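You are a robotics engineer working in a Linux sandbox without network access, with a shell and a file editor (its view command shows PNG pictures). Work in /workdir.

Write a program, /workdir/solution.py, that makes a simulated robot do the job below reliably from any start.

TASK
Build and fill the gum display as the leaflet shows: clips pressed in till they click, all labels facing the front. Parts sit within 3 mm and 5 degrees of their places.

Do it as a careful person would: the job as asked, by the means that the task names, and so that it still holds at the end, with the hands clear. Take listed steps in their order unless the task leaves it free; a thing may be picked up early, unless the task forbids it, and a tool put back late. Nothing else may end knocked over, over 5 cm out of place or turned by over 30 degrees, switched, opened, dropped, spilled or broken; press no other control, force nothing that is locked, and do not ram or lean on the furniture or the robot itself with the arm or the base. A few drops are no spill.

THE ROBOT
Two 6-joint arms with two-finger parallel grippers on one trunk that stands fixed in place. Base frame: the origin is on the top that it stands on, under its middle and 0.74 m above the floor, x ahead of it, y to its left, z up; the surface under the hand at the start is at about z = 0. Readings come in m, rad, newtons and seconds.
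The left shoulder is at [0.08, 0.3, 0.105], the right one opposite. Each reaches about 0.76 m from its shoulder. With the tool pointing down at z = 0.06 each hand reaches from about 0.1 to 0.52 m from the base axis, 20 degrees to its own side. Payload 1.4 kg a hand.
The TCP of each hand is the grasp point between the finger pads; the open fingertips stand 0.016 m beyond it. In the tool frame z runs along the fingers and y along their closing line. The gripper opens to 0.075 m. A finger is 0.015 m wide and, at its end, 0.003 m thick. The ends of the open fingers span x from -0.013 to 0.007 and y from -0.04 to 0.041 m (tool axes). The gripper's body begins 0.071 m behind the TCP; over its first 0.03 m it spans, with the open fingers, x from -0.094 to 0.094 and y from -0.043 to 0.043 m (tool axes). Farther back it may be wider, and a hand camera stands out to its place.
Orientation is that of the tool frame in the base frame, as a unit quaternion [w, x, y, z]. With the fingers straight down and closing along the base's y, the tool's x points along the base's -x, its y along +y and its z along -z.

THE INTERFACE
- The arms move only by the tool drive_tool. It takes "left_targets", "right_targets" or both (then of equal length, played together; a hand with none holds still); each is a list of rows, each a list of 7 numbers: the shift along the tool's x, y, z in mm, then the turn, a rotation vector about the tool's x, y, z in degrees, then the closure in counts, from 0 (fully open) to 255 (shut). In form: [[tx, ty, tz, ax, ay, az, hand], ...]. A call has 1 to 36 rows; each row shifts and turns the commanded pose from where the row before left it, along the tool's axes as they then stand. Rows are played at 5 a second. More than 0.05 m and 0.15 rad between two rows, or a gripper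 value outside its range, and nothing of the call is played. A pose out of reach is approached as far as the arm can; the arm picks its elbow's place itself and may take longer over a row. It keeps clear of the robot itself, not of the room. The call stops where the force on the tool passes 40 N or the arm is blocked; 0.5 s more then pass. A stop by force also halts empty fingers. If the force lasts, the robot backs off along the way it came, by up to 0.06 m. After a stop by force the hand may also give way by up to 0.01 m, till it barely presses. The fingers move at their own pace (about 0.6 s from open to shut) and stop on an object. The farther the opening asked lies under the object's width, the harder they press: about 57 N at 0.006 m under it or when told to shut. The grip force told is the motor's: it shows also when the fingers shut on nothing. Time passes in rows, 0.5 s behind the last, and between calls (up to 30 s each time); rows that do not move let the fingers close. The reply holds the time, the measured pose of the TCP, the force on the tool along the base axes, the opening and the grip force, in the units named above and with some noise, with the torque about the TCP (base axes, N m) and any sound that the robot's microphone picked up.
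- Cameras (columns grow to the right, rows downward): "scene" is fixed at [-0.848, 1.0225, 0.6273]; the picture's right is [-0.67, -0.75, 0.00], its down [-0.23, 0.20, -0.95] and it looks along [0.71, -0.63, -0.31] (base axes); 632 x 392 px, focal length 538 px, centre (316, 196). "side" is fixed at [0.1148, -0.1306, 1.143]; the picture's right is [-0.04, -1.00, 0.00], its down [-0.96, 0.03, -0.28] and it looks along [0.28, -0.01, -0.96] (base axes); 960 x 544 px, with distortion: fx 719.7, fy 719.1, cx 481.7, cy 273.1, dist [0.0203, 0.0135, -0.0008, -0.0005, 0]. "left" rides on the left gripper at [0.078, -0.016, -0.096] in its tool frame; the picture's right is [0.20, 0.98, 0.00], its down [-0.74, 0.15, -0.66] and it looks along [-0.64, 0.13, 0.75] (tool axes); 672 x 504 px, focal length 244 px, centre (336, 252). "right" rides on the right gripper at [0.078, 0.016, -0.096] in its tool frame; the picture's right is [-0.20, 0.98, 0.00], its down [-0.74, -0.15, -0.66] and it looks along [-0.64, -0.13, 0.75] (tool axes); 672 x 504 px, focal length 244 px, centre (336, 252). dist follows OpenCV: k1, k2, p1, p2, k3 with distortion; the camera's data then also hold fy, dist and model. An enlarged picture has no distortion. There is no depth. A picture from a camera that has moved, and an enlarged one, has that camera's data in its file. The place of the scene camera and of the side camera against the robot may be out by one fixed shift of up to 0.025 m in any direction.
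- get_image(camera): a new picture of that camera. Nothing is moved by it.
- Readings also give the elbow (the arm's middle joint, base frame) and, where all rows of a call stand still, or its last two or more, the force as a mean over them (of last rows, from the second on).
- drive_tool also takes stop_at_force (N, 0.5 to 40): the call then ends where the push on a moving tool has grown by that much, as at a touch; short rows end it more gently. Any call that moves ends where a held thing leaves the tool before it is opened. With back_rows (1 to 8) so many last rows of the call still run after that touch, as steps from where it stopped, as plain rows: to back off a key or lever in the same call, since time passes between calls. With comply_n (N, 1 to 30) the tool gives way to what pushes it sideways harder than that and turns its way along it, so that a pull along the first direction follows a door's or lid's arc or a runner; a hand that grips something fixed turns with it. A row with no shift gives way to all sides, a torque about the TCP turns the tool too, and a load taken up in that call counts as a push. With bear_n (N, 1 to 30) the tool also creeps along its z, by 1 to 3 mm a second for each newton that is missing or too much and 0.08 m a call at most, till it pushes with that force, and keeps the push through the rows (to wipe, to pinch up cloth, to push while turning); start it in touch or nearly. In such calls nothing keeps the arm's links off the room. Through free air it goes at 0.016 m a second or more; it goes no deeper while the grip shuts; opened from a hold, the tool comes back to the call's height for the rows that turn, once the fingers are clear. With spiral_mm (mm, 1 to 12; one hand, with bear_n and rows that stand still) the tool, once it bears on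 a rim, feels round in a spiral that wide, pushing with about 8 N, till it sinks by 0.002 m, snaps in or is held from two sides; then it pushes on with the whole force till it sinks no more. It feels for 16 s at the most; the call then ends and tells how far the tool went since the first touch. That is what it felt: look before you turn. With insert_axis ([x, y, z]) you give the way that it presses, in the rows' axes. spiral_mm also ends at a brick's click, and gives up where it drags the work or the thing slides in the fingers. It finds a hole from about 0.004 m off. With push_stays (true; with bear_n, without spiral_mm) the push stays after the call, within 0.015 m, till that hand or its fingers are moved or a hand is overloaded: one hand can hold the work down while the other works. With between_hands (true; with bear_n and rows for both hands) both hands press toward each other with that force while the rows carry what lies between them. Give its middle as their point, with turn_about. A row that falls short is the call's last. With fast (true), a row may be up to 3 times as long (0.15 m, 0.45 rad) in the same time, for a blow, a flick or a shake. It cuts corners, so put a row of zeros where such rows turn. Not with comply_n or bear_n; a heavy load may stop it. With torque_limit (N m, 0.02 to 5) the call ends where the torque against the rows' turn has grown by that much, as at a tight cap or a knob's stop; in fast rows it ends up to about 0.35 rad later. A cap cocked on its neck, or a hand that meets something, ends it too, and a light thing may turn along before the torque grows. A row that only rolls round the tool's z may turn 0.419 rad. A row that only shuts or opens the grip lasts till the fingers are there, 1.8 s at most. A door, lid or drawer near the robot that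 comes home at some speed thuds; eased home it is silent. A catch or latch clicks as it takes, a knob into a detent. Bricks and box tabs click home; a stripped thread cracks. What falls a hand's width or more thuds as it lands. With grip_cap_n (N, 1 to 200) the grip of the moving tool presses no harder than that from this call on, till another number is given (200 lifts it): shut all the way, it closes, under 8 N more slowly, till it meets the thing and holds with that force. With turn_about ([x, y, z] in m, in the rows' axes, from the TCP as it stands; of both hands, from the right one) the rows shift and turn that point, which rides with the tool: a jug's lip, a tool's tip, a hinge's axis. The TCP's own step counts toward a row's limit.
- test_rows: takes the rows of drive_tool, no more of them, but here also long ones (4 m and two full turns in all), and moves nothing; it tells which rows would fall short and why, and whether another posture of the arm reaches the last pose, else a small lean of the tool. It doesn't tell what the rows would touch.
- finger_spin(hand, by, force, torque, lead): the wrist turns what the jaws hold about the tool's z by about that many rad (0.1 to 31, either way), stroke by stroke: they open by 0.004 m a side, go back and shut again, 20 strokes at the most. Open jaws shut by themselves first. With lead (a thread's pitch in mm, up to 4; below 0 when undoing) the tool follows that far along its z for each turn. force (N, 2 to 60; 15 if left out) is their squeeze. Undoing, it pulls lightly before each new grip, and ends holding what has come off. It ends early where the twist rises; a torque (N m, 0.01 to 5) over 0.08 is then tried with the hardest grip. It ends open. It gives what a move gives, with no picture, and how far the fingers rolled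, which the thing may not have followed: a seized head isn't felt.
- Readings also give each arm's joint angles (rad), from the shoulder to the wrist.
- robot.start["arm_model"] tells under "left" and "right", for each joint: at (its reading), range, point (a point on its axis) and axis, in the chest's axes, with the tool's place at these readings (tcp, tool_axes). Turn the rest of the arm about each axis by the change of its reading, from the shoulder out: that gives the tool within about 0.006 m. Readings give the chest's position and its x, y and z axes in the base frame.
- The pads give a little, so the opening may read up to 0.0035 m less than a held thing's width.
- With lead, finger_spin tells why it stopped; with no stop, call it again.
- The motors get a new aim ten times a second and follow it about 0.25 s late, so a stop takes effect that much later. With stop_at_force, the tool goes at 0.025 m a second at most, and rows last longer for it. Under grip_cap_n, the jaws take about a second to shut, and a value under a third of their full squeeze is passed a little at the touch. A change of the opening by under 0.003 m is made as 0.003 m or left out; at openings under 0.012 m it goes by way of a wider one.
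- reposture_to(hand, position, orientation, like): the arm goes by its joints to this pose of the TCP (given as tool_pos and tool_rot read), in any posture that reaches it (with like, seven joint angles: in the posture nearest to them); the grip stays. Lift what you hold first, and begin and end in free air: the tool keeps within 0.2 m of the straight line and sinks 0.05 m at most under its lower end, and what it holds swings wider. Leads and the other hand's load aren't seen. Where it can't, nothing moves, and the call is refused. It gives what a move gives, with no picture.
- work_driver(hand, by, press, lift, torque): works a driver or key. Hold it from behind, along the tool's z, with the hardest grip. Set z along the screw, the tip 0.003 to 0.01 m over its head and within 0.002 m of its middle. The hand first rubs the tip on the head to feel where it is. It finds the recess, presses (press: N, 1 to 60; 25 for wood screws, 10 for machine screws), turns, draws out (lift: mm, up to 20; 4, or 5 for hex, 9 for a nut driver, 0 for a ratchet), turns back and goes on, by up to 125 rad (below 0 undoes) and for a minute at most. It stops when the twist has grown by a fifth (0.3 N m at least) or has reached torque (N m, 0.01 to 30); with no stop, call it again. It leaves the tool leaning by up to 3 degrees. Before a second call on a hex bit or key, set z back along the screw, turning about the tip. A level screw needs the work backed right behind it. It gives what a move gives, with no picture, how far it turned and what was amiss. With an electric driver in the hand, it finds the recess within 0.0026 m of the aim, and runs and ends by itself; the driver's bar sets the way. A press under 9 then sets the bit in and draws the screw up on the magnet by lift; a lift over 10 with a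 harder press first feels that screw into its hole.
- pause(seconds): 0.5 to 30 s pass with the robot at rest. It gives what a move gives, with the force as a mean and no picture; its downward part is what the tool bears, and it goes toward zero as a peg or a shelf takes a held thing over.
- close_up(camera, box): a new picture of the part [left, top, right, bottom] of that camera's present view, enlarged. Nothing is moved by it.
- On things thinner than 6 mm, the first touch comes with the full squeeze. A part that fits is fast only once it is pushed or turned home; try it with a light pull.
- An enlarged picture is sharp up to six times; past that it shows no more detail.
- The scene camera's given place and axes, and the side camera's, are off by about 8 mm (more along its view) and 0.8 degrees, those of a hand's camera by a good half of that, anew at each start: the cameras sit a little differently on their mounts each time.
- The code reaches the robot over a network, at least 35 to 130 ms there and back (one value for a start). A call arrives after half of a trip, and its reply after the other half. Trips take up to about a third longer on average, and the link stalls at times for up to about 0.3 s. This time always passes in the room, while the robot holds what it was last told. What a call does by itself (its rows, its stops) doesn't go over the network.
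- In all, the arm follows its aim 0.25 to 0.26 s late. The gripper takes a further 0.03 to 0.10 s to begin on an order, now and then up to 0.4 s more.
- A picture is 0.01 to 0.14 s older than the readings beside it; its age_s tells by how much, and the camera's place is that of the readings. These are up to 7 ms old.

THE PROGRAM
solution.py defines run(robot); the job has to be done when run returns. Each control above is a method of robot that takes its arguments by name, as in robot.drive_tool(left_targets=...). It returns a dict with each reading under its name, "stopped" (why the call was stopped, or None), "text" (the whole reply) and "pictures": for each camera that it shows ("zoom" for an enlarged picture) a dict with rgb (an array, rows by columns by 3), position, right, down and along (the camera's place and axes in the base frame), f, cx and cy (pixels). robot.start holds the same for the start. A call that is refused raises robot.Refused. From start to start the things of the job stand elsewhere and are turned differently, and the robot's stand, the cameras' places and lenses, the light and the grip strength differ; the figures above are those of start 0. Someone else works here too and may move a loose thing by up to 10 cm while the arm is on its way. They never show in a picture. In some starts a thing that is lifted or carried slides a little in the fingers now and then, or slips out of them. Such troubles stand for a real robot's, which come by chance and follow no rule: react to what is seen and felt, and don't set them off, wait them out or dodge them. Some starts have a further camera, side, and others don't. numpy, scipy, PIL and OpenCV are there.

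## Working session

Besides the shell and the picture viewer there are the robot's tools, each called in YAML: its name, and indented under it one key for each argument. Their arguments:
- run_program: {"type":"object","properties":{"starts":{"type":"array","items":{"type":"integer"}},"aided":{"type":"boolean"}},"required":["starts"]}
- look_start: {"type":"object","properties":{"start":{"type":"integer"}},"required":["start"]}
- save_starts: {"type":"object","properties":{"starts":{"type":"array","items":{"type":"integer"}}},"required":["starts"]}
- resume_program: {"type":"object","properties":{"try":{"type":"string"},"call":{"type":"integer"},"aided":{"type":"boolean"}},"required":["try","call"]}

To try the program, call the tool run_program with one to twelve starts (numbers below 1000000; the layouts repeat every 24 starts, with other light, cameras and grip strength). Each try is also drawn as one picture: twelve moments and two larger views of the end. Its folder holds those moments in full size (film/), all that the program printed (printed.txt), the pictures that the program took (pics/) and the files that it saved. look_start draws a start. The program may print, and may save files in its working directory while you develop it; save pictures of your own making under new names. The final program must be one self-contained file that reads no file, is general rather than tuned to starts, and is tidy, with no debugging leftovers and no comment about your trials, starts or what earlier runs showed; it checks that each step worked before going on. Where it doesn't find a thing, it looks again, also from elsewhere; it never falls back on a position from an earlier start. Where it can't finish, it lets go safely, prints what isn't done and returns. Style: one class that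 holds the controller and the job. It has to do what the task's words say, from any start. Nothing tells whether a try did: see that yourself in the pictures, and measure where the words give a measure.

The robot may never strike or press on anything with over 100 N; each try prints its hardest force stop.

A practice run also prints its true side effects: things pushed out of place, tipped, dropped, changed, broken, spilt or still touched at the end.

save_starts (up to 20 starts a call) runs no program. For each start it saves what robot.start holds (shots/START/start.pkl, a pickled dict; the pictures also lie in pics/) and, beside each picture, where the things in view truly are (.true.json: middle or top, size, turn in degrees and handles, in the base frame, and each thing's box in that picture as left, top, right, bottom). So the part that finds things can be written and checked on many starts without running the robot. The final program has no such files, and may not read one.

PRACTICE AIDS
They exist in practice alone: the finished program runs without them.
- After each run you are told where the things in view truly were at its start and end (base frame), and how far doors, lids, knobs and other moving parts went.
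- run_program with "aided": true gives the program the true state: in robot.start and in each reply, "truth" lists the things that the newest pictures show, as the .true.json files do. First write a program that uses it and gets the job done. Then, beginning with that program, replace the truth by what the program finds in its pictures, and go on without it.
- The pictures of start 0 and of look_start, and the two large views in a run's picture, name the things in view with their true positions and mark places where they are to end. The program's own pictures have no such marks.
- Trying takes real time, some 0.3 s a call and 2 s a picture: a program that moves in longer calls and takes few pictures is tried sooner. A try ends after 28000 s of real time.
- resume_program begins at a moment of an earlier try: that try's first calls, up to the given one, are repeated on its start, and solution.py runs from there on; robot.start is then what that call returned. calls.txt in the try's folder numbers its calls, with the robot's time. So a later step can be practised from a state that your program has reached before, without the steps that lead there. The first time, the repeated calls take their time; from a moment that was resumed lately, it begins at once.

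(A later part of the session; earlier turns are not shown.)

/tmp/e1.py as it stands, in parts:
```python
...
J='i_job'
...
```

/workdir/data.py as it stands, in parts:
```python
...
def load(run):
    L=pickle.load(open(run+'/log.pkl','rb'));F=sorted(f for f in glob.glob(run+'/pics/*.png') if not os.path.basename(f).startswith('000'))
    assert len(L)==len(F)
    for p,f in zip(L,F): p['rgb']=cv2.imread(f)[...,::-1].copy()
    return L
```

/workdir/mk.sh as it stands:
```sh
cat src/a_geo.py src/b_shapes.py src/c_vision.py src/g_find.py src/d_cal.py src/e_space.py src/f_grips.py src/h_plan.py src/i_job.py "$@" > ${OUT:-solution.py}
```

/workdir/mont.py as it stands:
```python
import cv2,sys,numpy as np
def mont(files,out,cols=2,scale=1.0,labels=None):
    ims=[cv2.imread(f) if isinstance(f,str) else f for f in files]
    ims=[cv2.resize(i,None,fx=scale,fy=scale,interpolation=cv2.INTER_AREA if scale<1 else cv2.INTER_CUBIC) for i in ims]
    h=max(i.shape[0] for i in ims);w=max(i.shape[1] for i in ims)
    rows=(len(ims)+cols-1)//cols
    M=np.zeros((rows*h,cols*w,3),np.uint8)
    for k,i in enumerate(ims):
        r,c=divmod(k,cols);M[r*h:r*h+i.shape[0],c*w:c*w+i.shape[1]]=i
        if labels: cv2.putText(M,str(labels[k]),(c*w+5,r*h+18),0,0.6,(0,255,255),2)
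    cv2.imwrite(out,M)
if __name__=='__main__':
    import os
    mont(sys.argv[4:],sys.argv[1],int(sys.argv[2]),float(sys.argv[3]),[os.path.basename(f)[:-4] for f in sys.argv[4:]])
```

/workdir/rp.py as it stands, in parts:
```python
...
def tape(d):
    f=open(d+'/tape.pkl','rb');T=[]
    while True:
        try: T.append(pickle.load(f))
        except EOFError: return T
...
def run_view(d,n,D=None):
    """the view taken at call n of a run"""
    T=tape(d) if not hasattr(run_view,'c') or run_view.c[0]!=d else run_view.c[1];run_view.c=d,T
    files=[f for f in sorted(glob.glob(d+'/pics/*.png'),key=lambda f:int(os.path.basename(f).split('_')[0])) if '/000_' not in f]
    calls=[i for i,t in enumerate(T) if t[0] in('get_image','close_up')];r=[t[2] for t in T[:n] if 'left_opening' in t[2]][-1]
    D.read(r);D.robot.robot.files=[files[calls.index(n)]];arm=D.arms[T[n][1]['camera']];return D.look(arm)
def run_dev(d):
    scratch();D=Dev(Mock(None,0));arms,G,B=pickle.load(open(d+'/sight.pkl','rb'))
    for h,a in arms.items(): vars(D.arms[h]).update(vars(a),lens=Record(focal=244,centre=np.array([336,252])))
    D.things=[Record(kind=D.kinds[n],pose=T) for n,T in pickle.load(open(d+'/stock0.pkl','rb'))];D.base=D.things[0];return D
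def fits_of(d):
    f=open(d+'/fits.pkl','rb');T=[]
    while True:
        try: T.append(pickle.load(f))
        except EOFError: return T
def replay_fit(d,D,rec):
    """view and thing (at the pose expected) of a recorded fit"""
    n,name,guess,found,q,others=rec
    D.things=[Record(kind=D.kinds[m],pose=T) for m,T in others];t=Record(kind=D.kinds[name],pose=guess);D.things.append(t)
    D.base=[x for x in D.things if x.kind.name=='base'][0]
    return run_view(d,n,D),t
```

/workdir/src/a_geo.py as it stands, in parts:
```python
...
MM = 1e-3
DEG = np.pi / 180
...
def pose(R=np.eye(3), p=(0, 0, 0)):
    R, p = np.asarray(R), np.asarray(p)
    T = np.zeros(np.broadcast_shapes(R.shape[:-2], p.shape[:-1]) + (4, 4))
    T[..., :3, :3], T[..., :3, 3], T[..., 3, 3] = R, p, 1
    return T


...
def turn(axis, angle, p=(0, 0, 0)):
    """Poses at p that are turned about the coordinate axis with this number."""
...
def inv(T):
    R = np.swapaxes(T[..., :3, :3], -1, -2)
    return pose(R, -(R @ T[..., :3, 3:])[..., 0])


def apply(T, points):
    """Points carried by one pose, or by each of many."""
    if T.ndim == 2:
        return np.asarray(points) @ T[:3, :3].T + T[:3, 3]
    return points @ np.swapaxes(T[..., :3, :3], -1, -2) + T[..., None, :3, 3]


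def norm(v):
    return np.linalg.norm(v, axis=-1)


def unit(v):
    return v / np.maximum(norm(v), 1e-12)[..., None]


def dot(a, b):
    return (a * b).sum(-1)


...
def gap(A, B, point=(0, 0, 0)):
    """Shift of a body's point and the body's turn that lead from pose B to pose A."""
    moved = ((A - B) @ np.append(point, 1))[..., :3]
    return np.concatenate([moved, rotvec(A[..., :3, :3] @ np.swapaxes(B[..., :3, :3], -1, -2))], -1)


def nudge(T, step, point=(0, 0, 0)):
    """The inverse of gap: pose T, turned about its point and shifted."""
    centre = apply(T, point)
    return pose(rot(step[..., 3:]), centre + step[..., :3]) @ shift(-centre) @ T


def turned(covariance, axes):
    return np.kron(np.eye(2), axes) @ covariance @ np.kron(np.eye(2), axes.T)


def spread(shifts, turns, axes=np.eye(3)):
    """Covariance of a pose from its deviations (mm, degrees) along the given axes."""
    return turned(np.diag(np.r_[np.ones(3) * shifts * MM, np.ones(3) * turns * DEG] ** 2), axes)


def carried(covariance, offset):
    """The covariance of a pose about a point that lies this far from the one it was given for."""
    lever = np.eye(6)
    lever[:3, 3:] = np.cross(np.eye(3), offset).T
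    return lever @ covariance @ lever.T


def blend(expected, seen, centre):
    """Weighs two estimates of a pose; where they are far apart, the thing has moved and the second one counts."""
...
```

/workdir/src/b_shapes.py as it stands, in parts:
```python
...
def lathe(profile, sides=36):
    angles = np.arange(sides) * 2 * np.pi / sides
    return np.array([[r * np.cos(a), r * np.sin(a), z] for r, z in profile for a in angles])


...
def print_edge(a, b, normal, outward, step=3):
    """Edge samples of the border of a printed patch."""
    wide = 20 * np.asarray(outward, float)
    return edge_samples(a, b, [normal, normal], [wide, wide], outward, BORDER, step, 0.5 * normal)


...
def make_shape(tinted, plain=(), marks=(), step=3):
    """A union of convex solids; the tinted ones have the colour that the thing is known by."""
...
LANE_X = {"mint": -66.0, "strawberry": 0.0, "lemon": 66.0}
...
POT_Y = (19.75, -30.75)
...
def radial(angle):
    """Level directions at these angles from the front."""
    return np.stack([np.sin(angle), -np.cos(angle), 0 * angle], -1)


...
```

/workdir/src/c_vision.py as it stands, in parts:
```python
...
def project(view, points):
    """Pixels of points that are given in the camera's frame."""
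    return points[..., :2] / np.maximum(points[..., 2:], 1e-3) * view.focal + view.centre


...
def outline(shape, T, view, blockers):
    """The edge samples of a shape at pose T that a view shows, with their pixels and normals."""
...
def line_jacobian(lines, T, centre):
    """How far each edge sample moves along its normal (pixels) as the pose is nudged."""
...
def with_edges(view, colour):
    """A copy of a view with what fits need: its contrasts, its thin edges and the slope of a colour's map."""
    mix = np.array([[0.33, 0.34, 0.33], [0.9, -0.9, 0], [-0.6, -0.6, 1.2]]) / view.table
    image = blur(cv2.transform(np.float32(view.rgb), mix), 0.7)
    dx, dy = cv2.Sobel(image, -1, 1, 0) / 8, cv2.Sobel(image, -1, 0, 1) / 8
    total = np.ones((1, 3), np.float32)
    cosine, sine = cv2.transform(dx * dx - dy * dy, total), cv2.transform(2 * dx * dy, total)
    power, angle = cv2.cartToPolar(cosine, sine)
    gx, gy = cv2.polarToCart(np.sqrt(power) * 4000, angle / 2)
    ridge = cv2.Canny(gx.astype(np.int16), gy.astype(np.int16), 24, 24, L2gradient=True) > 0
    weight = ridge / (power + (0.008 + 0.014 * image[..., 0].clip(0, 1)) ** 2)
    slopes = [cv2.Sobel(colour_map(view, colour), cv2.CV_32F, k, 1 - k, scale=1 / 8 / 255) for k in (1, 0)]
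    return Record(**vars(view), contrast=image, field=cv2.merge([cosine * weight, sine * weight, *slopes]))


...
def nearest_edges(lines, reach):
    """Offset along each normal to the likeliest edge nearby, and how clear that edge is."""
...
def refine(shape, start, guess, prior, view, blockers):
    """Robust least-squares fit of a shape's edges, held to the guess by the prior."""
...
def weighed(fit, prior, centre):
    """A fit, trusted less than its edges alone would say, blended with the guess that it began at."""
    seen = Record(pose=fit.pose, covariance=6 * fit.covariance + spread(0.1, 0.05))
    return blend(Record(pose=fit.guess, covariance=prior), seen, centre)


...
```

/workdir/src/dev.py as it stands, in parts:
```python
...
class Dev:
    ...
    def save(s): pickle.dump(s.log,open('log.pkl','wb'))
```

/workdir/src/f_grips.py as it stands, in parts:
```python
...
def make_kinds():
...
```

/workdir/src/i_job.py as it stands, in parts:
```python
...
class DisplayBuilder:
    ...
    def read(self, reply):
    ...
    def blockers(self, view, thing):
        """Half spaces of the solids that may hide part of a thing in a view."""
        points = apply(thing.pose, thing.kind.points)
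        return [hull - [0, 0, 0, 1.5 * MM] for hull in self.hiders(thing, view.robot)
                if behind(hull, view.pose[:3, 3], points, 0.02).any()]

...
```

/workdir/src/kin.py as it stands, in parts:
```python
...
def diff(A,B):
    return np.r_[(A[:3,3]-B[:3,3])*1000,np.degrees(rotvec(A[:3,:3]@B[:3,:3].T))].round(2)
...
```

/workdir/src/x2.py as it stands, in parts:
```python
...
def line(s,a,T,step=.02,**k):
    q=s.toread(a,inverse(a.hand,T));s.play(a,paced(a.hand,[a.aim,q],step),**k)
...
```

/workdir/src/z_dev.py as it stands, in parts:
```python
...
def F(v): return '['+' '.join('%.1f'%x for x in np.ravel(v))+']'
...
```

```bash
cd /workdir && cat > ps2.py <<'E'
exec(open('rp.py').read())
import re
num=lambda s:np.array(s.split(),float)
R=[]
for d in sys.argv[2:]:
    T=tape(d);g=None
    for l in open(d+'/log.txt'):
        if 'GAUGE' in l: g=int(l.split()[0]);gv=num(re.findall(r'\[([^\]]*)\]',l)[0])
        elif 'CHECK' in l and g:
            if sys.argv[1] in l:
                t=num(re.findall(r'\[([^\]]*)\]',l)[0])
                seq=[x for x in T[:g+1] if 'left_opening' in x[2] and x[0]=='drive_tool'][-1:]+[x for x in T[g+1:g+7] if x[0]=='drive_tool']
                h='left' if 'left_targets' in seq[1][1] else 'right'
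                B=[b for x in T[:g] for b in ((x[2].get('truth') or {}).get('things',[]) if isinstance(x[2].get('truth'),dict) else x[2].get('truth') or []) if 'base' in b['name']][-1]
                Rb=turn(2,B['yaw']*DEG)[:3,:3]
                P=np.array([x[2][h+'_tool_pos'] for x in seq])@Rb*1e3
                k=[i for i,x in enumerate(seq) if x[2][h+'_opening']>seq[0][2][h+'_opening']+.003][0]
                print(d[-7:],g,'gauge',F(gv),'moves',*[F(v) for v in np.diff(P,axis=0)[:k]],'F',seq[k-2][2][h+'_contact_force'],'true',F(t))
                R.append(np.r_[P[k-1]-P[0],t[:2]-gv[:2]])
            g=None
R=np.array(R);print(R.std(0),R.mean(0),np.corrcoef(R.T)[[0,1],[3,4]])
E
python ps2.py pot runs/024_start{1,2,5,7,21,9} | tail -42; python ps2.py sign runs/024_*
```

```text
_start1 1037 gauge [-0.4 0.1 1.7] moves [0.3 -0.6 -0.5] [0.0 0.1 0.0] F [2.5, 0.8, 0.5] true [-0.5 -0.8 0.0 -1.0 0.0]
_start1 1070 gauge [-0.6 0.5 -0.6] moves [-0.2 -0.0 0.1] [0.1 0.1 -0.1] F [0.7, 1.5, -0.1] true [-0.4 -0.1 0.0 0.0 0.0]
_start1 1113 gauge [-1.1 1.0 1.8] moves [0.9 -0.4 -0.8] [-0.4 0.7 1.0] F [0.5, 1.6, 0.4] true [-0.6 0.9 0.0 0.0 0.0]
_start1 1153 gauge [-0.2 -0.7 -0.4] moves [-0.2 0.1 -0.2] [-0.4 1.0 0.1] F [1.1, 0.4, 0.2] true [-1.1 -0.3 0.0 -1.0 0.0]
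_start1 1204 gauge [-0.0 0.2 -0.9] moves [-1.1 0.4 0.1] [0.3 0.5 0.3] F [1.1, -0.6, 0.0] true [-1.0 0.4 0.0 -1.0 0.0]
_start2 917 gauge [0.0 -0.1 0.3] moves [-0.2 0.0 0.0] [0.1 -0.0 0.0] F [1.3, -0.7, 1.8] true [0.7 0.5 0.0 1.0 0.0]
_start2 946 gauge [1.2 -0.3 1.0] moves [-0.1 -0.1 -0.1] [0.0 0.0 0.0] F [2.8, -0.9, 1.4] true [1.7 -0.8 0.0 0.0 0.0]
_start2 978 gauge [0.1 0.2 0.9] moves [-0.4 0.6 -0.8] [0.3 -0.4 0.5] F [1.7, 0.0, 0.5] true [0.8 1.9 0.0 1.0 0.0]
_start2 1008 gauge [0.3 1.2 -0.6] moves [0.3 0.2 -0.1] [-0.1 0.0 0.0] F [0.5, -0.6, -0.9] true [0.9 1.0 0.0 1.0 0.0]
_start2 1082 gauge [-0.3 -0.4 0.6] moves [-1.1 -0.1 -0.3] [-0.5 0.1 0.1] F [1.4, -0.2, 1.0] true [-0.0 0.7 0.0 0.0 0.0]
_start2 1140 gauge [1.1 -0.4 -0.0] moves [-0.5 -0.4 -0.3] [0.5 0.7 0.8] F [5.7, -2.6, 1.9] true [2.0 1.4 0.0 0.0 0.0]
_start5 770 gauge [0.6 -0.5 1.2] moves [-0.5 -1.5 0.1] [-0.0 -0.1 0.0] F [0.3, 1.5, 0.2] true [0.6 -1.5 0.0 0.0 0.0]
_start5 803 gauge [0.4 0.0 0.1] moves [-0.8 -0.3 -0.2] [0.2 -0.0 0.0] F [1.7, 0.6, -0.2] true [-0.3 0.3 0.0 0.0 0.0]
_start5 835 gauge [1.0 0.3 1.2] moves [-0.3 -0.2 -0.1] [0.1 0.2 0.5] F [-2.9, 0.4, -0.4] true [0.8 0.9 0.0 0.0 0.0]
_start5 861 gauge [0.2 1.1 0.5] moves [-0.2 -0.8 0.2] [-0.1 0.3 0.0] F [0.6, -0.3, 0.2] true [-0.1 0.0 0.0 0.0 0.0]
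_start5 898 gauge [1.0 -0.5 -0.5] moves [0.4 -0.9 0.3] [0.0 0.0 -0.1] F [-5.8, -1.6, -3.3] true [0.9 -0.3 0.0 -1.0 0.0]
_start5 934 gauge [0.8 -0.2 0.3] moves [-0.0 -0.8 -0.3] [0.0 0.1 0.0] F [2.9, 0.3, 2.5] true [1.0 0.4 0.0 0.0 0.0]
_start5 980 gauge [-0.8 0.6 -0.4] moves [-0.1 0.3 0.0] [-0.0 -0.1 -0.1] F [1.2, -1.2, -1.0] true [-1.1 1.1 0.0 0.0 0.0]
_start5 1035 gauge [1.4 1.4 1.1] moves [-0.1 -0.8 -0.5] [0.0 0.4 -0.1] F [0.5, -1.0, 0.2] true [1.0 2.7 0.0 0.0 0.0]
_start7 944 gauge [-1.4 -0.3 0.8] moves [1.8 -0.5 -0.3] [-0.5 1.2 1.7] F [1.2, 0.3, 0.5] true [0.6 -0.5 0.0 -1.0 0.0]
_start7 995 gauge [1.3 -0.4 0.3] moves [0.8 -0.9 -0.1] [-0.1 1.4 1.8] F [1.3, -0.2, 0.7] true [0.6 -1.8 0.0 0.0 0.0]
_start7 1028 gauge [0.4 1.2 2.0] moves [0.3 -0.6 -0.6] [0.2 1.5 1.2] F [0.7, -0.9, 1.3] true [1.7 1.2 0.0 -1.0 0.0]
_start7 1057 gauge [0.0 -0.6 0.4] moves [-0.0 -1.0 -0.7] [0.6 1.7 1.5] F [1.7, 0.3, 0.2] true [0.7 -1.1 0.0 0.0 0.0]
_start7 1087 gauge [0.5 0.3 0.2] moves [0.1 -0.0 -0.2] [0.1 -0.0 0.0] F [3.2, 2.7, 0.7] true [1.0 2.0 0.0 0.0 0.0]
_start7 1142 gauge [0.1 0.5 1.0] moves [0.1 -0.1 -0.3] [-0.3 0.0 -0.5] F [1.1, -0.1, 1.6] true [1.0 1.7 0.0 -1.0 0.0]
_start7 1173 gauge [0.2 1.1 0.9] moves [-0.9 0.4 -0.9] [0.3 0.2 0.0] F [-0.2, -0.6, 0.7] true [0.0 1.4 0.0 0.0 0.0]
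start21 759 gauge [0.6 0.5 -0.0] moves [0.7 -0.3 -0.6] [0.1 -0.0 0.1] F [2.3, 1.5, 0.7] true [1.4 1.7 0.0 0.0 0.0]
start21 794 gauge [-1.3 -0.5 1.1] moves [-0.0 -1.2 -1.4] [0.1 1.6 2.5] F [1.0, -0.2, 0.7] true [-1.4 -1.8 0.0 -1.0 0.0]
start21 826 gauge [0.4 0.3 0.2] moves [0.1 -0.1 0.1] [-0.1 0.0 -0.2] F [0.6, -0.2, 0.5] true [-0.6 1.1 0.0 0.0 0.0]
start21 870 gauge [0.9 0.1 1.2] moves [0.0 -1.0 -1.7] [0.0 0.5 1.0] F [3.8, -0.3, 1.2] true [1.3 -0.5 0.0 0.0 0.0]
start21 936 gauge [0.1 0.8 0.7] moves [1.0 -0.6 0.2] [-0.4 0.0 -0.2] F [-1.4, -0.5, -1.6] true [0.1 2.9 0.0 0.0 0.0]
start21 968 gauge [0.7 0.9 0.5] moves [-0.5 -0.3 -0.2] [0.2 -0.1 -0.5] F [1.3, 1.4, 0.5] true [0.5 2.7 0.0 0.0 0.0]
start21 1006 gauge [-1.0 0.5 0.9] moves [-0.4 -0.3 -0.2] [0.4 -0.0 -0.1] F [0.6, 0.3, 0.1] true [-0.5 1.9 0.0 0.0 0.0]
start21 1057 gauge [-0.7 0.7 0.8] moves [0.7 -0.4 -0.7] [-0.3 0.1 -0.1] F [1.8, -0.1, -0.3] true [-1.2 2.0 0.0 0.0 0.0]
_start9 1300 gauge [0.4 0.1 -0.3] moves [-0.1 0.1 0.0] [0.2 0.3 -0.2] F [-0.1, 1.1, 1.3] true [0.5 0.2 0.0 0.0 0.0]
_start9 1341 gauge [0.2 1.0 0.2] moves [-0.8 0.4 -0.6] [0.3 0.7 0.2] F [2.7, 0.8, -0.3] true [0.6 -0.3 0.0 0.0 0.0]
_start9 1384 gauge [1.0 0.7 0.1] moves [-0.4 1.1 -0.4] [0.0 -0.2 0.0] F [0.7, 0.2, 0.9] true [1.4 1.3 0.0 0.0 0.0]
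_start9 1432 gauge [0.7 0.4 -0.4] moves [-0.4 1.1 -0.2] [0.3 0.9 -0.5] F [1.3, 2.2, 1.8] true [1.2 1.0 0.0 0.0 0.0]
_start9 1461 gauge [-0.0 -0.1 0.2] moves [0.1 1.8 -0.2] [-0.3 -0.2 -0.3] F [0.7, -0.3, 1.5] true [1.3 0.5 0.0 0.0 0.0]
_start9 1509 gauge [1.3 0.7 0.7] moves [0.3 2.0 -1.0] [0.8 0.1 0.1] F [-0.4, 0.0, 0.7] true [3.2 1.3 0.0 1.0 0.0]
_start9 1551 gauge [0.2 0.7 -0.4] moves [0.4 1.4 -0.5] [0.1 -0.7 0.1] F [1.8, 0.1, 0.8] true [2.2 1.1 0.0 1.0 0.0]
[0.56 0.76 0.41 0.74 0.91] [-0.03 -0.11 -0.33  0.27  0.36] [0.34 0.27]
_start1 1284 gauge [-0.3 -0.6 10.2] moves [0.5 0.2 -8.1] [-1.2 0.3 -2.4] [0.6 -0.2 0.8] [-0.1 0.9 0.0] F [0.5, -2.3, 3.9] true [-0.2 3.2 2.0 0.0 3.0]
start13 953 gauge [-0.4 -0.2 3.6] moves [-1.0 0.1 -3.1] [-1.0 1.2 -2.5] [1.3 -1.3 1.3] [-1.3 -0.1 0.5] F [0.7, -0.5, 2.8] true [0.1 -2.3 2.0 0.0 2.0]
start17 931 gauge [-0.5 -0.3 12.9] moves [-0.0 -0.7 -10.9] [-1.0 0.0 -1.0] [1.0 -0.0 0.4] [-0.0 0.2 0.1] F [0.4, 1.7, 3.4] true [-0.4 -0.9 2.0 0.0 0.0]
_start2 1215 gauge [-1.0 0.1 11.9] moves [-0.6 0.5 -10.4] [-1.3 -0.6 -1.0] [0.7 0.2 1.0] [-0.4 -0.5 -0.1] F [-0.5, 0.6, 3.8] true [0.2 0.0 2.0 0.0 0.0]
start21 1133 gauge [-0.5 -0.7 2.3] moves [-0.4 -0.5 -1.6] [-0.1 -0.4 -2.0] [1.1 -0.6 1.4] [-0.7 0.9 0.5] F [-6.3, 5.4, -0.1] true [0.0 -3.0 2.0 0.0 2.0]
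start23 1039 gauge [-0.3 -0.5 6.0] moves [-0.9 -0.4 -4.5] [-0.7 0.1 -3.1] [0.7 -0.8 1.8] [0.4 0.5 -0.1] F [0.4, 0.3, 4.0] true [-0.4 -0.5 2.0 0.0 0.0]
_start4 1042 gauge [-0.3 -0.2 15.3] moves [-1.6 -0.5 -14.0] [-0.6 1.2 -0.6] [0.5 -0.2 0.5] [-0.1 0.2 0.0] F [1.1, -0.2, 4.8] true [-0.4 -2.5 2.0 0.0 2.0]
_start5 1108 gauge [-0.5 -0.2 6.5] moves [-1.3 -0.5 -3.1] [-1.2 -0.9 -5.5] [1.5 0.7 1.3] [-0.3 -0.2 -0.3] F [0.6, -3.2, 3.3] true [0.2 1.0 2.0 0.0 0.0]
_start6 1119 gauge [-0.5 -0.2 2.9] moves [-1.0 -0.0 -2.2] [-0.8 -1.3 -2.0] [0.7 -0.0 1.2] [-0.2 0.2 0.2] F [0.5, -0.5, 3.5] true [-0.2 0.1 2.0 0.0 0.0]
_start7 1245 gauge [-0.3 -0.4 2.8] moves [-0.5 -1.0 -2.1] [-1.5 0.7 -2.7] [1.8 -0.2 2.5] [-0.5 0.4 -0.8] F [3.6, -3.0, 3.4] true [0.1 -2.9 2.0 0.0 3.0]
_start9 1621 gauge [-0.9 -0.3 5.8] moves [-1.9 -1.1 -5.4] [-0.6 0.8 -1.9] [1.2 0.3 1.3] [0.1 0.1 0.2] F [0.3, 1.7, 3.2] true [-1.0 0.2 2.0 0.0 0.0]
[0.64 0.65 3.82 0.38 1.82] [-0.72 -0.43 -6.96  0.32 -0.37] [0.09 0.15]
```

```bash
cd /workdir && sed -n 1,210p src/a_geo.py | grep -A12 -E "^def (spread|blend|carried|turned|nudge|gap|lean_per_newton)" | grep -v '^--' | grep -v '^$'; grep -n "RELEASE_PLAY =\|GRIP_PLAY =\|ROOM =" src/*.py; cat > ps3.py <<'E'
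exec(open('rp.py').read())
import re
num=lambda s:np.array(s.split(),float)
R=[]
for d in [os.path.abspath(x) for x in sys.argv[2:]]:
    D=run_dev(d);D.show=lambda *a:None;Fs=fits_of(d);rel=[];g=None
    for l in open(d+'/log.txt'):
        n=int(l.split()[0])
        if ' rel ' in l: rel.append(n)
        elif 'GAUGE' in l: g=rel;rel=[]
        elif 'CHECK' in l:
            if 'true[' in l and abs(num(re.findall(r'\[([^\]]*)\]',l)[0])[1])<10:
                t=num(re.findall(r'\[([^\]]*)\]',l)[0])
                for k,m in enumerate((g or [])+rel):
                    kind='gauge' if m in (g or []) and k==0 else 'helper' if m in (g or []) else 'inview' if g and m==rel[0] and 'pot' in l else 'far'
                    out=[]
                    for c in (m-1,m):
                        rec=max([f for f in Fs if f[0]==c],key=lambda f:f[4]);v,th=replay_fit(d,D,rec)
                        v2=with_edges(v,'dark' if th.kind.name=='base' else th.kind.colour)
                        f=refine(th.kind.shape,rec[3],rec[3],spread(10,4),v2,D.blockers(v,th));out.append((th.kind.name,f.pose,f.covariance,f.quality,rec[2]))
                    R.append((d[-7:],m,kind,t,v.pose,out))
            rel=[];g=None
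pickle.dump(R,open('/tmp/ps3_%s.pkl'%sys.argv[1],'wb'))
E
(python ps3.py a runs/024_start{1,2,4,5,6,7} &  python ps3.py b runs/024_start{8,9,13,17,21,23}; wait); ls -la /tmp/ps3*
```

```text
def gap(A, B, point=(0, 0, 0)):
    """Shift of a body's point and the body's turn that lead from pose B to pose A."""
    moved = ((A - B) @ np.append(point, 1))[..., :3]
    return np.concatenate([moved, rotvec(A[..., :3, :3] @ np.swapaxes(B[..., :3, :3], -1, -2))], -1)
def nudge(T, step, point=(0, 0, 0)):
    """The inverse of gap: pose T, turned about its point and shifted."""
    centre = apply(T, point)
    return pose(rot(step[..., 3:]), centre + step[..., :3]) @ shift(-centre) @ T
def turned(covariance, axes):
    return np.kron(np.eye(2), axes) @ covariance @ np.kron(np.eye(2), axes.T)
def spread(shifts, turns, axes=np.eye(3)):
    """Covariance of a pose from its deviations (mm, degrees) along the given axes."""
    return turned(np.diag(np.r_[np.ones(3) * shifts * MM, np.ones(3) * turns * DEG] ** 2), axes)
def carried(covariance, offset):
    """The covariance of a pose about a point that lies this far from the one it was given for."""
    lever = np.eye(6)
    lever[:3, 3:] = np.cross(np.eye(3), offset).T
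    return lever @ covariance @ lever.T
def blend(expected, seen, centre):
    """Weighs two estimates of a pose; where they are far apart, the thing has moved and the second one counts."""
    step = gap(seen.pose, expected.pose, centre)
    surprise = step @ np.linalg.solve(expected.covariance + seen.covariance, step) / 14
    prior = expected.covariance * np.clip(surprise, 1, 4) ** 2
    gain = prior @ np.linalg.inv(prior + seen.covariance)
    return Record(pose=nudge(expected.pose, gain @ step, centre), covariance=prior - gain @ prior, moved=surprise > 1)
# ---------------------------------------------------------------- the arms
SIDE = {"left": 1.0, "right": -1.0}
OTHER = {"left": "right", "right": "left"}
def lean_per_newton(root, q, point):
    """How far the soft joints' aim must lie beyond a posture to press a point of the tool down with 1 N."""
    rise = (forward(root, q[..., None, :] + 1e-5 * np.eye(6)) - forward(root, q[..., None, :]))[..., 2, :] / 1e-5
    return -(dot(rise[..., :3], point[..., None, :]) + rise[..., 3]) / JOINT_STIFFNESS
def weight_torques(q):
    """Rough torques (N m) of the arm's own weight at its joints."""
    fore, pitch = q[..., 1] + q[..., 2] - np.pi / 2, q[..., 1:4].sum(-1) - np.pi
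    torques = np.zeros(q.shape)
    torques[..., 4] = -0.5 * np.cos(pitch) * np.sin(q[..., 4])
    torques[..., 3] = 0.2 * np.cos(pitch) - (0.95 + 0.5 * np.cos(q[..., 4])) * np.sin(pitch)
    torques[..., 2] = torques[..., 3] + 4.5 * np.cos(fore) + 1.3 * np.sin(fore)
src/e_space.py:73:ROOM = 0.022
src/e_space.py:74:GRIP_PLAY = 0.018
src/e_space.py:75:RELEASE_PLAY = 0.011
-rw-r--r-- 1 agent agent 373268 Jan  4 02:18 /tmp/ps3_a.pkl
-rw-r--r-- 1 agent agent 294890 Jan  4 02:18 /tmp/ps3_b.pkl
```

```bash
cd /workdir && cat > ps4.py <<'E'
exec(open('rp.py').read())
R=sum((pickle.load(open(f,'rb')) for f in glob.glob('/tmp/ps3_*.pkl')),[]);K=make_kinds();cb=K['base'].shape.centre
def est(r,los,zs,basefix=0):
    d,m,kind,t,cam,((name,P,C,q,g),(_,B,CB,qb,gb))=r;c=K[name].shape.centre
    b=weighed(Record(pose=B,covariance=CB,guess=gb),spread(2,.5),cb);f=weighed(Record(pose=P,covariance=C,guess=g),spread(2.5,[1,1,5]),c)
    cov=f.covariance+carried(b.covariance,apply(P,c)-apply(B,cb));u=apply(P,c)-cam[:3,3];cov[:3,:3]+=np.outer(u,u)*los**2
    s=Record(pose=inv(b.pose)@f.pose,covariance=turned(cov,B[:3,:3].T))
    x=LANE_X[name.split()[0]];y=POT_Y[int(s.pose[1,3]<0)];G=turn(2,np.pi*(s.pose[0,0]<0),np.array([x,y,14])*MM)
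    k=blend(Record(pose=G,covariance=spread([25,25,zs],[zs,zs,5])),s,c)
    return np.r_[gap(k.pose,G,c)[:3]*1e3-[*t[:2],0],unit(u)@B[:3,:3],np.sqrt(np.diag(k.covariance))[:2]*1e3,norm(u),x,y]
for kind in ('gauge','inview','far'):
  S=[r for r in R if r[2]==kind and 'pot' in r[5][0][0] and r[5][1][3]>.55]
  for los,zs in((0,30),(0,.3),(0,.05),(.01,.05),(.03,.05)):
    A=np.array([est(r,los,zs) for r in S]);h=unit(A[:,3:5]);run=np.array([r[0] for r in S]);E=A[:,:2].copy()
    for d in set(run): E[run==d]-=E[run==d].mean(0)
    print(kind,len(A),los,zs,'bias',A[:,:3].mean(0),'sd',A[:,:3].std(0),'within',E.std(0),'along %.2f +- %.2f across +-%.2f'%(dot(A[:,:2],h).mean(),dot(A[:,:2],h).std(),np.cross(A[:,:2],h).std()),'pred',A[:,6:8].mean(0),'u',A[:,3:6].mean(0))
E
python ps4.py 2>&1 | grep -v Warn
```

```text
  print(kind,len(A),los,zs,'bias',A[:,:3].mean(0),'sd',A[:,:3].std(0),'within',E.std(0),'along %.2f +- %.2f across +-%.2f'%(dot(A[:,:2],h).mean(),dot(A[:,:2],h).std(),np.cross(A[:,:2],h).std()),'pred',A[:,6:8].mean(0),'u',A[:,3:6].mean(0))
gauge 76 0 30 bias [-0.2  -0.12  0.48] sd [0.83 1.05 0.65] within [0.68 0.92] along -0.40 +- 1.02 across +-0.80 pred [0.63 0.73] u [ 0.14  0.41 -0.64]
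gauge 76 0 0.3 bias [-0.21  0.    0.1 ] sd [0.85 1.09 0.15] within [0.69 0.96] along -0.22 +- 1.11 across +-0.81 pred [0.51 0.63] u [ 0.14  0.41 -0.64]
gauge 76 0 0.05 bias [-0.2   0.03  0.  ] sd [0.86 1.11 0.01] within [0.7  0.98] along -0.17 +- 1.14 across +-0.81 pred [0.48 0.6 ] u [ 0.14  0.41 -0.64]
gauge 76 0.01 0.05 bias [-0.12  0.24  0.  ] sd [0.93 1.28 0.  ] within [0.77 1.16] along 0.11 +- 1.39 across +-0.79 pred [0.55 0.71] u [ 0.14  0.41 -0.64]
gauge 76 0.03 0.05 bias [-0.07  0.3   0.  ] sd [1.02 1.47 0.  ] within [0.86 1.36] along 0.19 +- 1.62 across +-0.79 pred [0.58 0.79] u [ 0.14  0.41 -0.64]
inview 79 0 30 bias [-0.17 -0.63 -0.19] sd [0.81 0.9  0.44] within [0.53 0.69] along -1.06 +- 0.69 across +-0.55 pred [0.52 0.65] u [ 0.12  0.37 -0.72]
inview 79 0 0.3 bias [-0.2  -0.72 -0.04] sd [0.82 0.91 0.08] within [0.52 0.66] along -1.16 +- 0.64 across +-0.55 pred [0.43 0.55] u [ 0.12  0.37 -0.72]
inview 79 0 0.05 bias [-0.21 -0.75 -0.  ] sd [0.82 0.92 0.  ] within [0.52 0.66] along -1.18 +- 0.64 across +-0.55 pred [0.41 0.53] u [ 0.12  0.37 -0.72]
inview 79 0.01 0.05 bias [-0.19 -0.78 -0.  ] sd [0.84 0.97 0.  ] within [0.54 0.71] along -1.24 +- 0.68 across +-0.54 pred [0.45 0.6 ] u [ 0.12  0.37 -0.72]
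inview 79 0.03 0.05 bias [-0.18 -0.81 -0.  ] sd [0.84 1.08 0.  ] within [0.55 0.83] along -1.27 +- 0.81 across +-0.54 pred [0.46 0.62] u [ 0.12  0.37 -0.72]
far 174 0 30 bias [-0.36 -0.73  0.43] sd [1.21 0.73 0.47] within [0.81 0.64] along -1.38 +- 0.62 across +-0.61 pred [0.52 0.47] u [ 0.17  0.28 -0.82]
far 174 0 0.3 bias [-0.3  -0.66  0.06] sd [1.11 0.7  0.06] within [0.74 0.62] along -1.22 +- 0.59 across +-0.62 pred [0.42 0.41] u [ 0.17  0.28 -0.82]
far 174 0 0.05 bias [-0.28 -0.64  0.  ] sd [1.1 0.7 0. ] within [0.73 0.62] along -1.19 +- 0.59 across +-0.63 pred [0.4  0.39] u [ 0.17  0.28 -0.82]
far 174 0.01 0.05 bias [-0.24 -0.58  0.  ] sd [1.03 0.69 0.  ] within [0.69 0.61] along -1.07 +- 0.60 across +-0.64 pred [0.43 0.43] u [ 0.17  0.28 -0.82]
far 174 0.03 0.05 bias [-0.24 -0.57  0.  ] sd [1.02 0.69 0.  ] within [0.69 0.61] along -1.05 +- 0.61 across +-0.64 pred [0.43 0.44] u [ 0.17  0.28 -0.82]
```

```bash
cd /workdir && cat >> ps4.py <<'E'
print()
for kind in ('inview','far'):
  S=[r for r in R if r[2]==kind and 'pot' in r[5][0][0] and r[5][1][3]>.55];A=[]
  for d,m,_,t,cam,((name,P,C,q,g),(_,B,CB,qb,gb)) in S:
    B0=pickle.load(open(glob.glob('/workdir/runs/024*'+d+'/sight.pkl')[0],'rb'))[2]
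    u=unit(B[:3,3]-cam[:3,3]);h=unit(u*[1,1,0]);e=gap(B,B0,cb);s=np.cross(Z,h)
    A.append([e[:3]@h*1e3,e[2]*1e3,e[3:]@s/DEG,np.cross(Z,P[:3,2])@s/DEG,np.cross(B[:3,2],P[:3,2])@s/DEG,qb,q])
  print(kind,np.mean(A,0),np.std(A,0))
E
python ps4.py 2>&1 | tail -2; python mont.py /tmp/m.png 2 1 runs/024_start13/fit_0887_pot.jpg runs/024_start13/fit_0888_base.jpg runs/024_start13/fit_0884_pot.jpg runs/024_start13/fit_0885_base.jpg
```

```text
inview [ 0.1   0.76  0.02 -0.23 -0.25  0.86  0.89] [0.51 0.56 0.28 0.26 0.37 0.08 0.03]
far [ 0.28  0.37  0.   -0.02 -0.03  0.87  0.88] [0.71 0.53 0.33 0.41 0.47 0.05 0.03]
```

View /tmp/m.png

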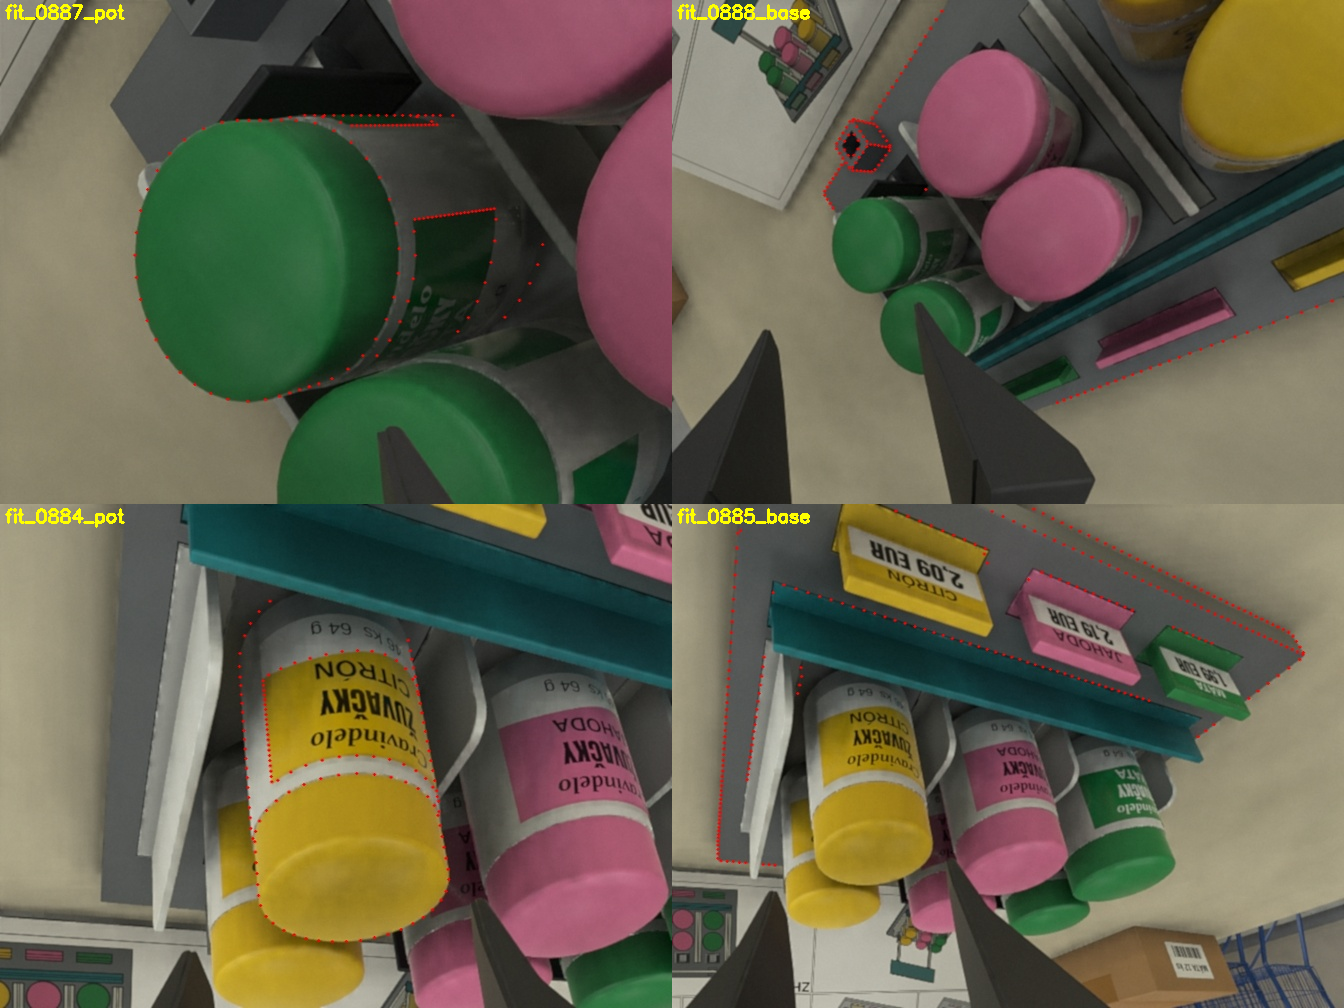

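```bash
cd /workdir && cat > ps5.py <<'E'
exec(open('rp.py').read())
R=sum((pickle.load(open(f,'rb')) for f in glob.glob('/tmp/ps3_*.pkl')),[])
A=[];last=None
for d,m,kind,t,cam,((name,P,C,q,g),(_,B,CB,qb,gb)) in R:
    if 'pot' not in name or kind not in('far','inview') or qb<.6: continue
    d=glob.glob('/workdir/runs/024*'+d)[0]
    if d!=last: D=run_dev(d);Fs=fits_of(d);last=d
    rec=max([f for f in Fs if f[0]==m-1],key=lambda f:f[4]);v1,th=replay_fit(d,D,rec);v=run_view(d,m,D)
    v2=with_edges(v,th.kind.colour);f=refine(th.kind.shape,P,P,spread(10,.2),v2,D.blockers(v,th));c=th.kind.shape.centre
    a,b=(project(v,apply(inv(v.pose),apply(T,c))) for T in (f.pose,P))
    x=LANE_X[name.split()[0]];rel=apply(inv(B),apply(P,c));y=POT_Y[int(rel[1]<0)];true=apply(B,np.array([x+t[0],y+t[1],52])*MM)
    e=b-project(v,apply(inv(v.pose),true));r=norm(true-cam[:3,3])
    A.append([kind=='far',*(a-b),(norm(apply(f.pose,c)-cam[:3,3])-norm(apply(P,c)-cam[:3,3]))*1e3,*e,(norm(apply(P,c)-cam[:3,3])/r-1)*100,v.focal,v1.focal,r,v.pose[2,0],v.pose[2,1]])
A=np.array(A);np.save('/tmp/ps5.npy',A)
for k in (0,1): print(A[A[:,0]==k].mean(0),A[A[:,0]==k].std(0))
print(np.linalg.lstsq(np.c_[np.ones(len(A)),A[:,-2:]],A[:,4:6],rcond=None)[0])
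E
python ps5.py
```

```text
[  0.     0.01   0.02   0.17  -0.34  -1.76  -0.35 332.11 722.54   0.18   0.05   0.85] [ 0.    0.31  0.22  0.4   1.26  1.18  0.4  50.84 60.22  0.01  0.07  0.13]
[  1.     0.    -0.01  -0.07  -0.53  -1.18  -0.56 390.85 851.25   0.23   0.12   0.66] [ 0.    0.52  0.59  0.43  1.67  1.75  0.3  39.21 88.65  0.01  0.4   0.22]
[[ 0.35  1.23]
 [-2.74  0.04]
 [-0.77 -3.61]]
```

```bash
cd /workdir && cat > ps6.py <<'E'
exec(open('rp.py').read())
R=sum((pickle.load(open(f,'rb')) for f in sorted(glob.glob('/tmp/ps3_*.pkl'))),[])
def shape(p):
    Rb,l0,l1,half,Rl,lb,top,ft,fb,sh,Rn,wave=p
    marks, across = [], np.linspace(-1, 1, 15)
    for middle in (0, np.pi):
        out = radial(middle + across * half*DEG)
        low = Rb * out + np.outer(l0 + wave * np.sin(np.pi * across), Z);high = Rb * out + l1 * Z
        marks += [print_edge(low[k], high[k], out[k], across[k] * np.cross(Z, out[k]), norm(high[k]-low[k])/20) for k in (0, -1)]
        marks += [print_edge(line[k], line[k + 1], unit(out[k] + out[k + 1]), way) for k in range(14) for line, way in ((low, -Z), (high, Z))]
    a=np.arange(4)*30*DEG
    lid=lathe([(Rl,lb),*zip(Rl-ft+ft*np.cos(a),top-ft+ft*np.sin(a))]);body=lathe([*zip(Rb-fb+fb*np.sin(a),fb-fb*np.cos(a)),(Rb,sh),(Rn,lb)])
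    return make_shape([lid],[body],marks)
S=[];last=None
for d,m,kind,t,cam,((name,P,C,q,g),(_,B,CB,qb,gb)) in R[::2]:
    if 'pot' not in name or kind not in('far','inview') or qb<.7: continue
    d=glob.glob('/workdir/runs/024*'+d)[0]
    if d!=last: D=run_dev(d);Fs=fits_of(d);last=d
    rec=max([f for f in Fs if f[0]==m-1],key=lambda f:f[4]);v,th=replay_fit(d,D,rec);bl=D.blockers(v,th);v=with_edges(v,th.kind.colour);v.field=None;v.maps={};v.contrast=v.contrast.astype(np.float16)
    rel=inv(B)@P;G=B@turn(2,np.arctan2(rel[1,0],rel[0,0]),np.array([LANE_X[name.split()[0]]+t[0],POT_Y[int(rel[1,3]<0)]+t[1],14])*MM)
    S.append(Record(v=v,bl=bl,T=P,G=G,kind=kind))
p=np.array([23,24,55.2,65.3,22.3,59.3,76,1.5,3.4,55.4,21.8,2.]);p0=p.copy();p0[[7,8]]=2.5;w0=1/np.array([1,2,2,1,1,2,.5,1,1,1,.3,.3])**2
W=np.linalg.inv(spread([.6,.6,.4],[.4,.4,3]))
from scipy.spatial import cKDTree
for it in range(5):
    sh=shape(p);dP=[]
    for k in range(len(p)):
        e=shape(p+.01*np.eye(len(p))[k]).edges[:,:3];dd,i=cKDTree(e).query(sh.edges[:,:3]);dP.append((e[i]-sh.edges[:,:3])/.01*(dd<3e-5)[:,None])
    dP=np.array(dP);tree=cKDTree(sh.edges[:,:3]);H=np.diag(w0*len(S)/10);b=H@(p0-p);E=[];Q=[]
    for s in S:
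        v=Record(**{**vars(s.v),'contrast':s.v.contrast.astype(np.float32)})
        f=refine(sh,s.T,s.T,spread(5,2),v,s.bl);s.T=f.pose;Q.append(f.quality)
        L=outline(sh,s.T,v,s.bl);J=line_jacobian(L,s.T,sh.centre);off,cl=nearest_edges(L,2.5);sc=np.maximum(.8,.3*MM*norm(J[:,:3]));w=cl/(1+(off/sc)**2)**2/sc**2/4
        Jp=np.einsum('nc,knc->nk',J[:,:3]@s.T[:3,:3],dP[:,tree.query(L.points)[1]])
        g=gap(s.G,s.T,sh.centre);A=J.T@(J*w[:,None])+W;Bm=J.T@(Jp*w[:,None]);a=J.T@(w*off)+W@g
        H=H+Jp.T@(Jp*w[:,None])-Bm.T@np.linalg.solve(A,Bm);b=b+Jp.T@(w*off)-Bm.T@np.linalg.solve(A,a);s.back=np.linalg.solve(A,Bm)
        h=unit((s.G[:3,3]-v.pose[:3,3])*[1,1,0]);E.append([s.kind=='far',-g[:3]@h*1e3,-g[2]*1e3,-g[3:]@np.cross(Z,h)/DEG])
    E=np.array(E);print(it,p,'q%.3f'%np.mean(Q),E[E[:,0]==0,1:].mean(0),E[E[:,0]==1,1:].mean(0),E[:,1:].std(0))
    dp=np.linalg.solve(H,b);p=p+dp
    for s in S: s.T=nudge(s.T,-s.back@dp,sh.centre)
E
python ps6.py
```

```text
0 [23.  24.  55.2 65.3 22.3 59.3 76.   1.5  3.4 55.4 21.8  2. ] q0.883 [-1.01 -0.17 -0.23] [-1.43  0.56  0.  ] [0.67 0.66 0.4 ]
1 [23.26 23.04 54.13 64.95 22.54 58.41 75.65  2.49  2.15 55.   21.8   2.06] q0.911 [-0.02 -0.21 -0.04] [-0.25  0.09  0.02] [0.64 0.54 0.28]
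2 [23.31 23.13 54.14 64.91 22.56 58.41 75.66  2.62  2.4  55.25 21.8   2.07] q0.914 [ 0.04 -0.22 -0.06] [-0.16  0.04  0.  ] [0.64 0.53 0.27]
3 [23.32 23.14 54.14 64.91 22.56 58.4  75.65  2.66  2.57 55.39 21.8   2.07] q0.913 [ 0.06 -0.22 -0.06] [-0.12  0.03 -0.02] [0.64 0.52 0.28]
4 [23.33 23.14 54.13 64.92 22.56 58.39 75.65  2.68  2.71 55.45 21.8   2.07] q0.913 [ 0.08 -0.22 -0.08] [-0.11  0.03 -0.03] [0.64 0.52 0.29]
```

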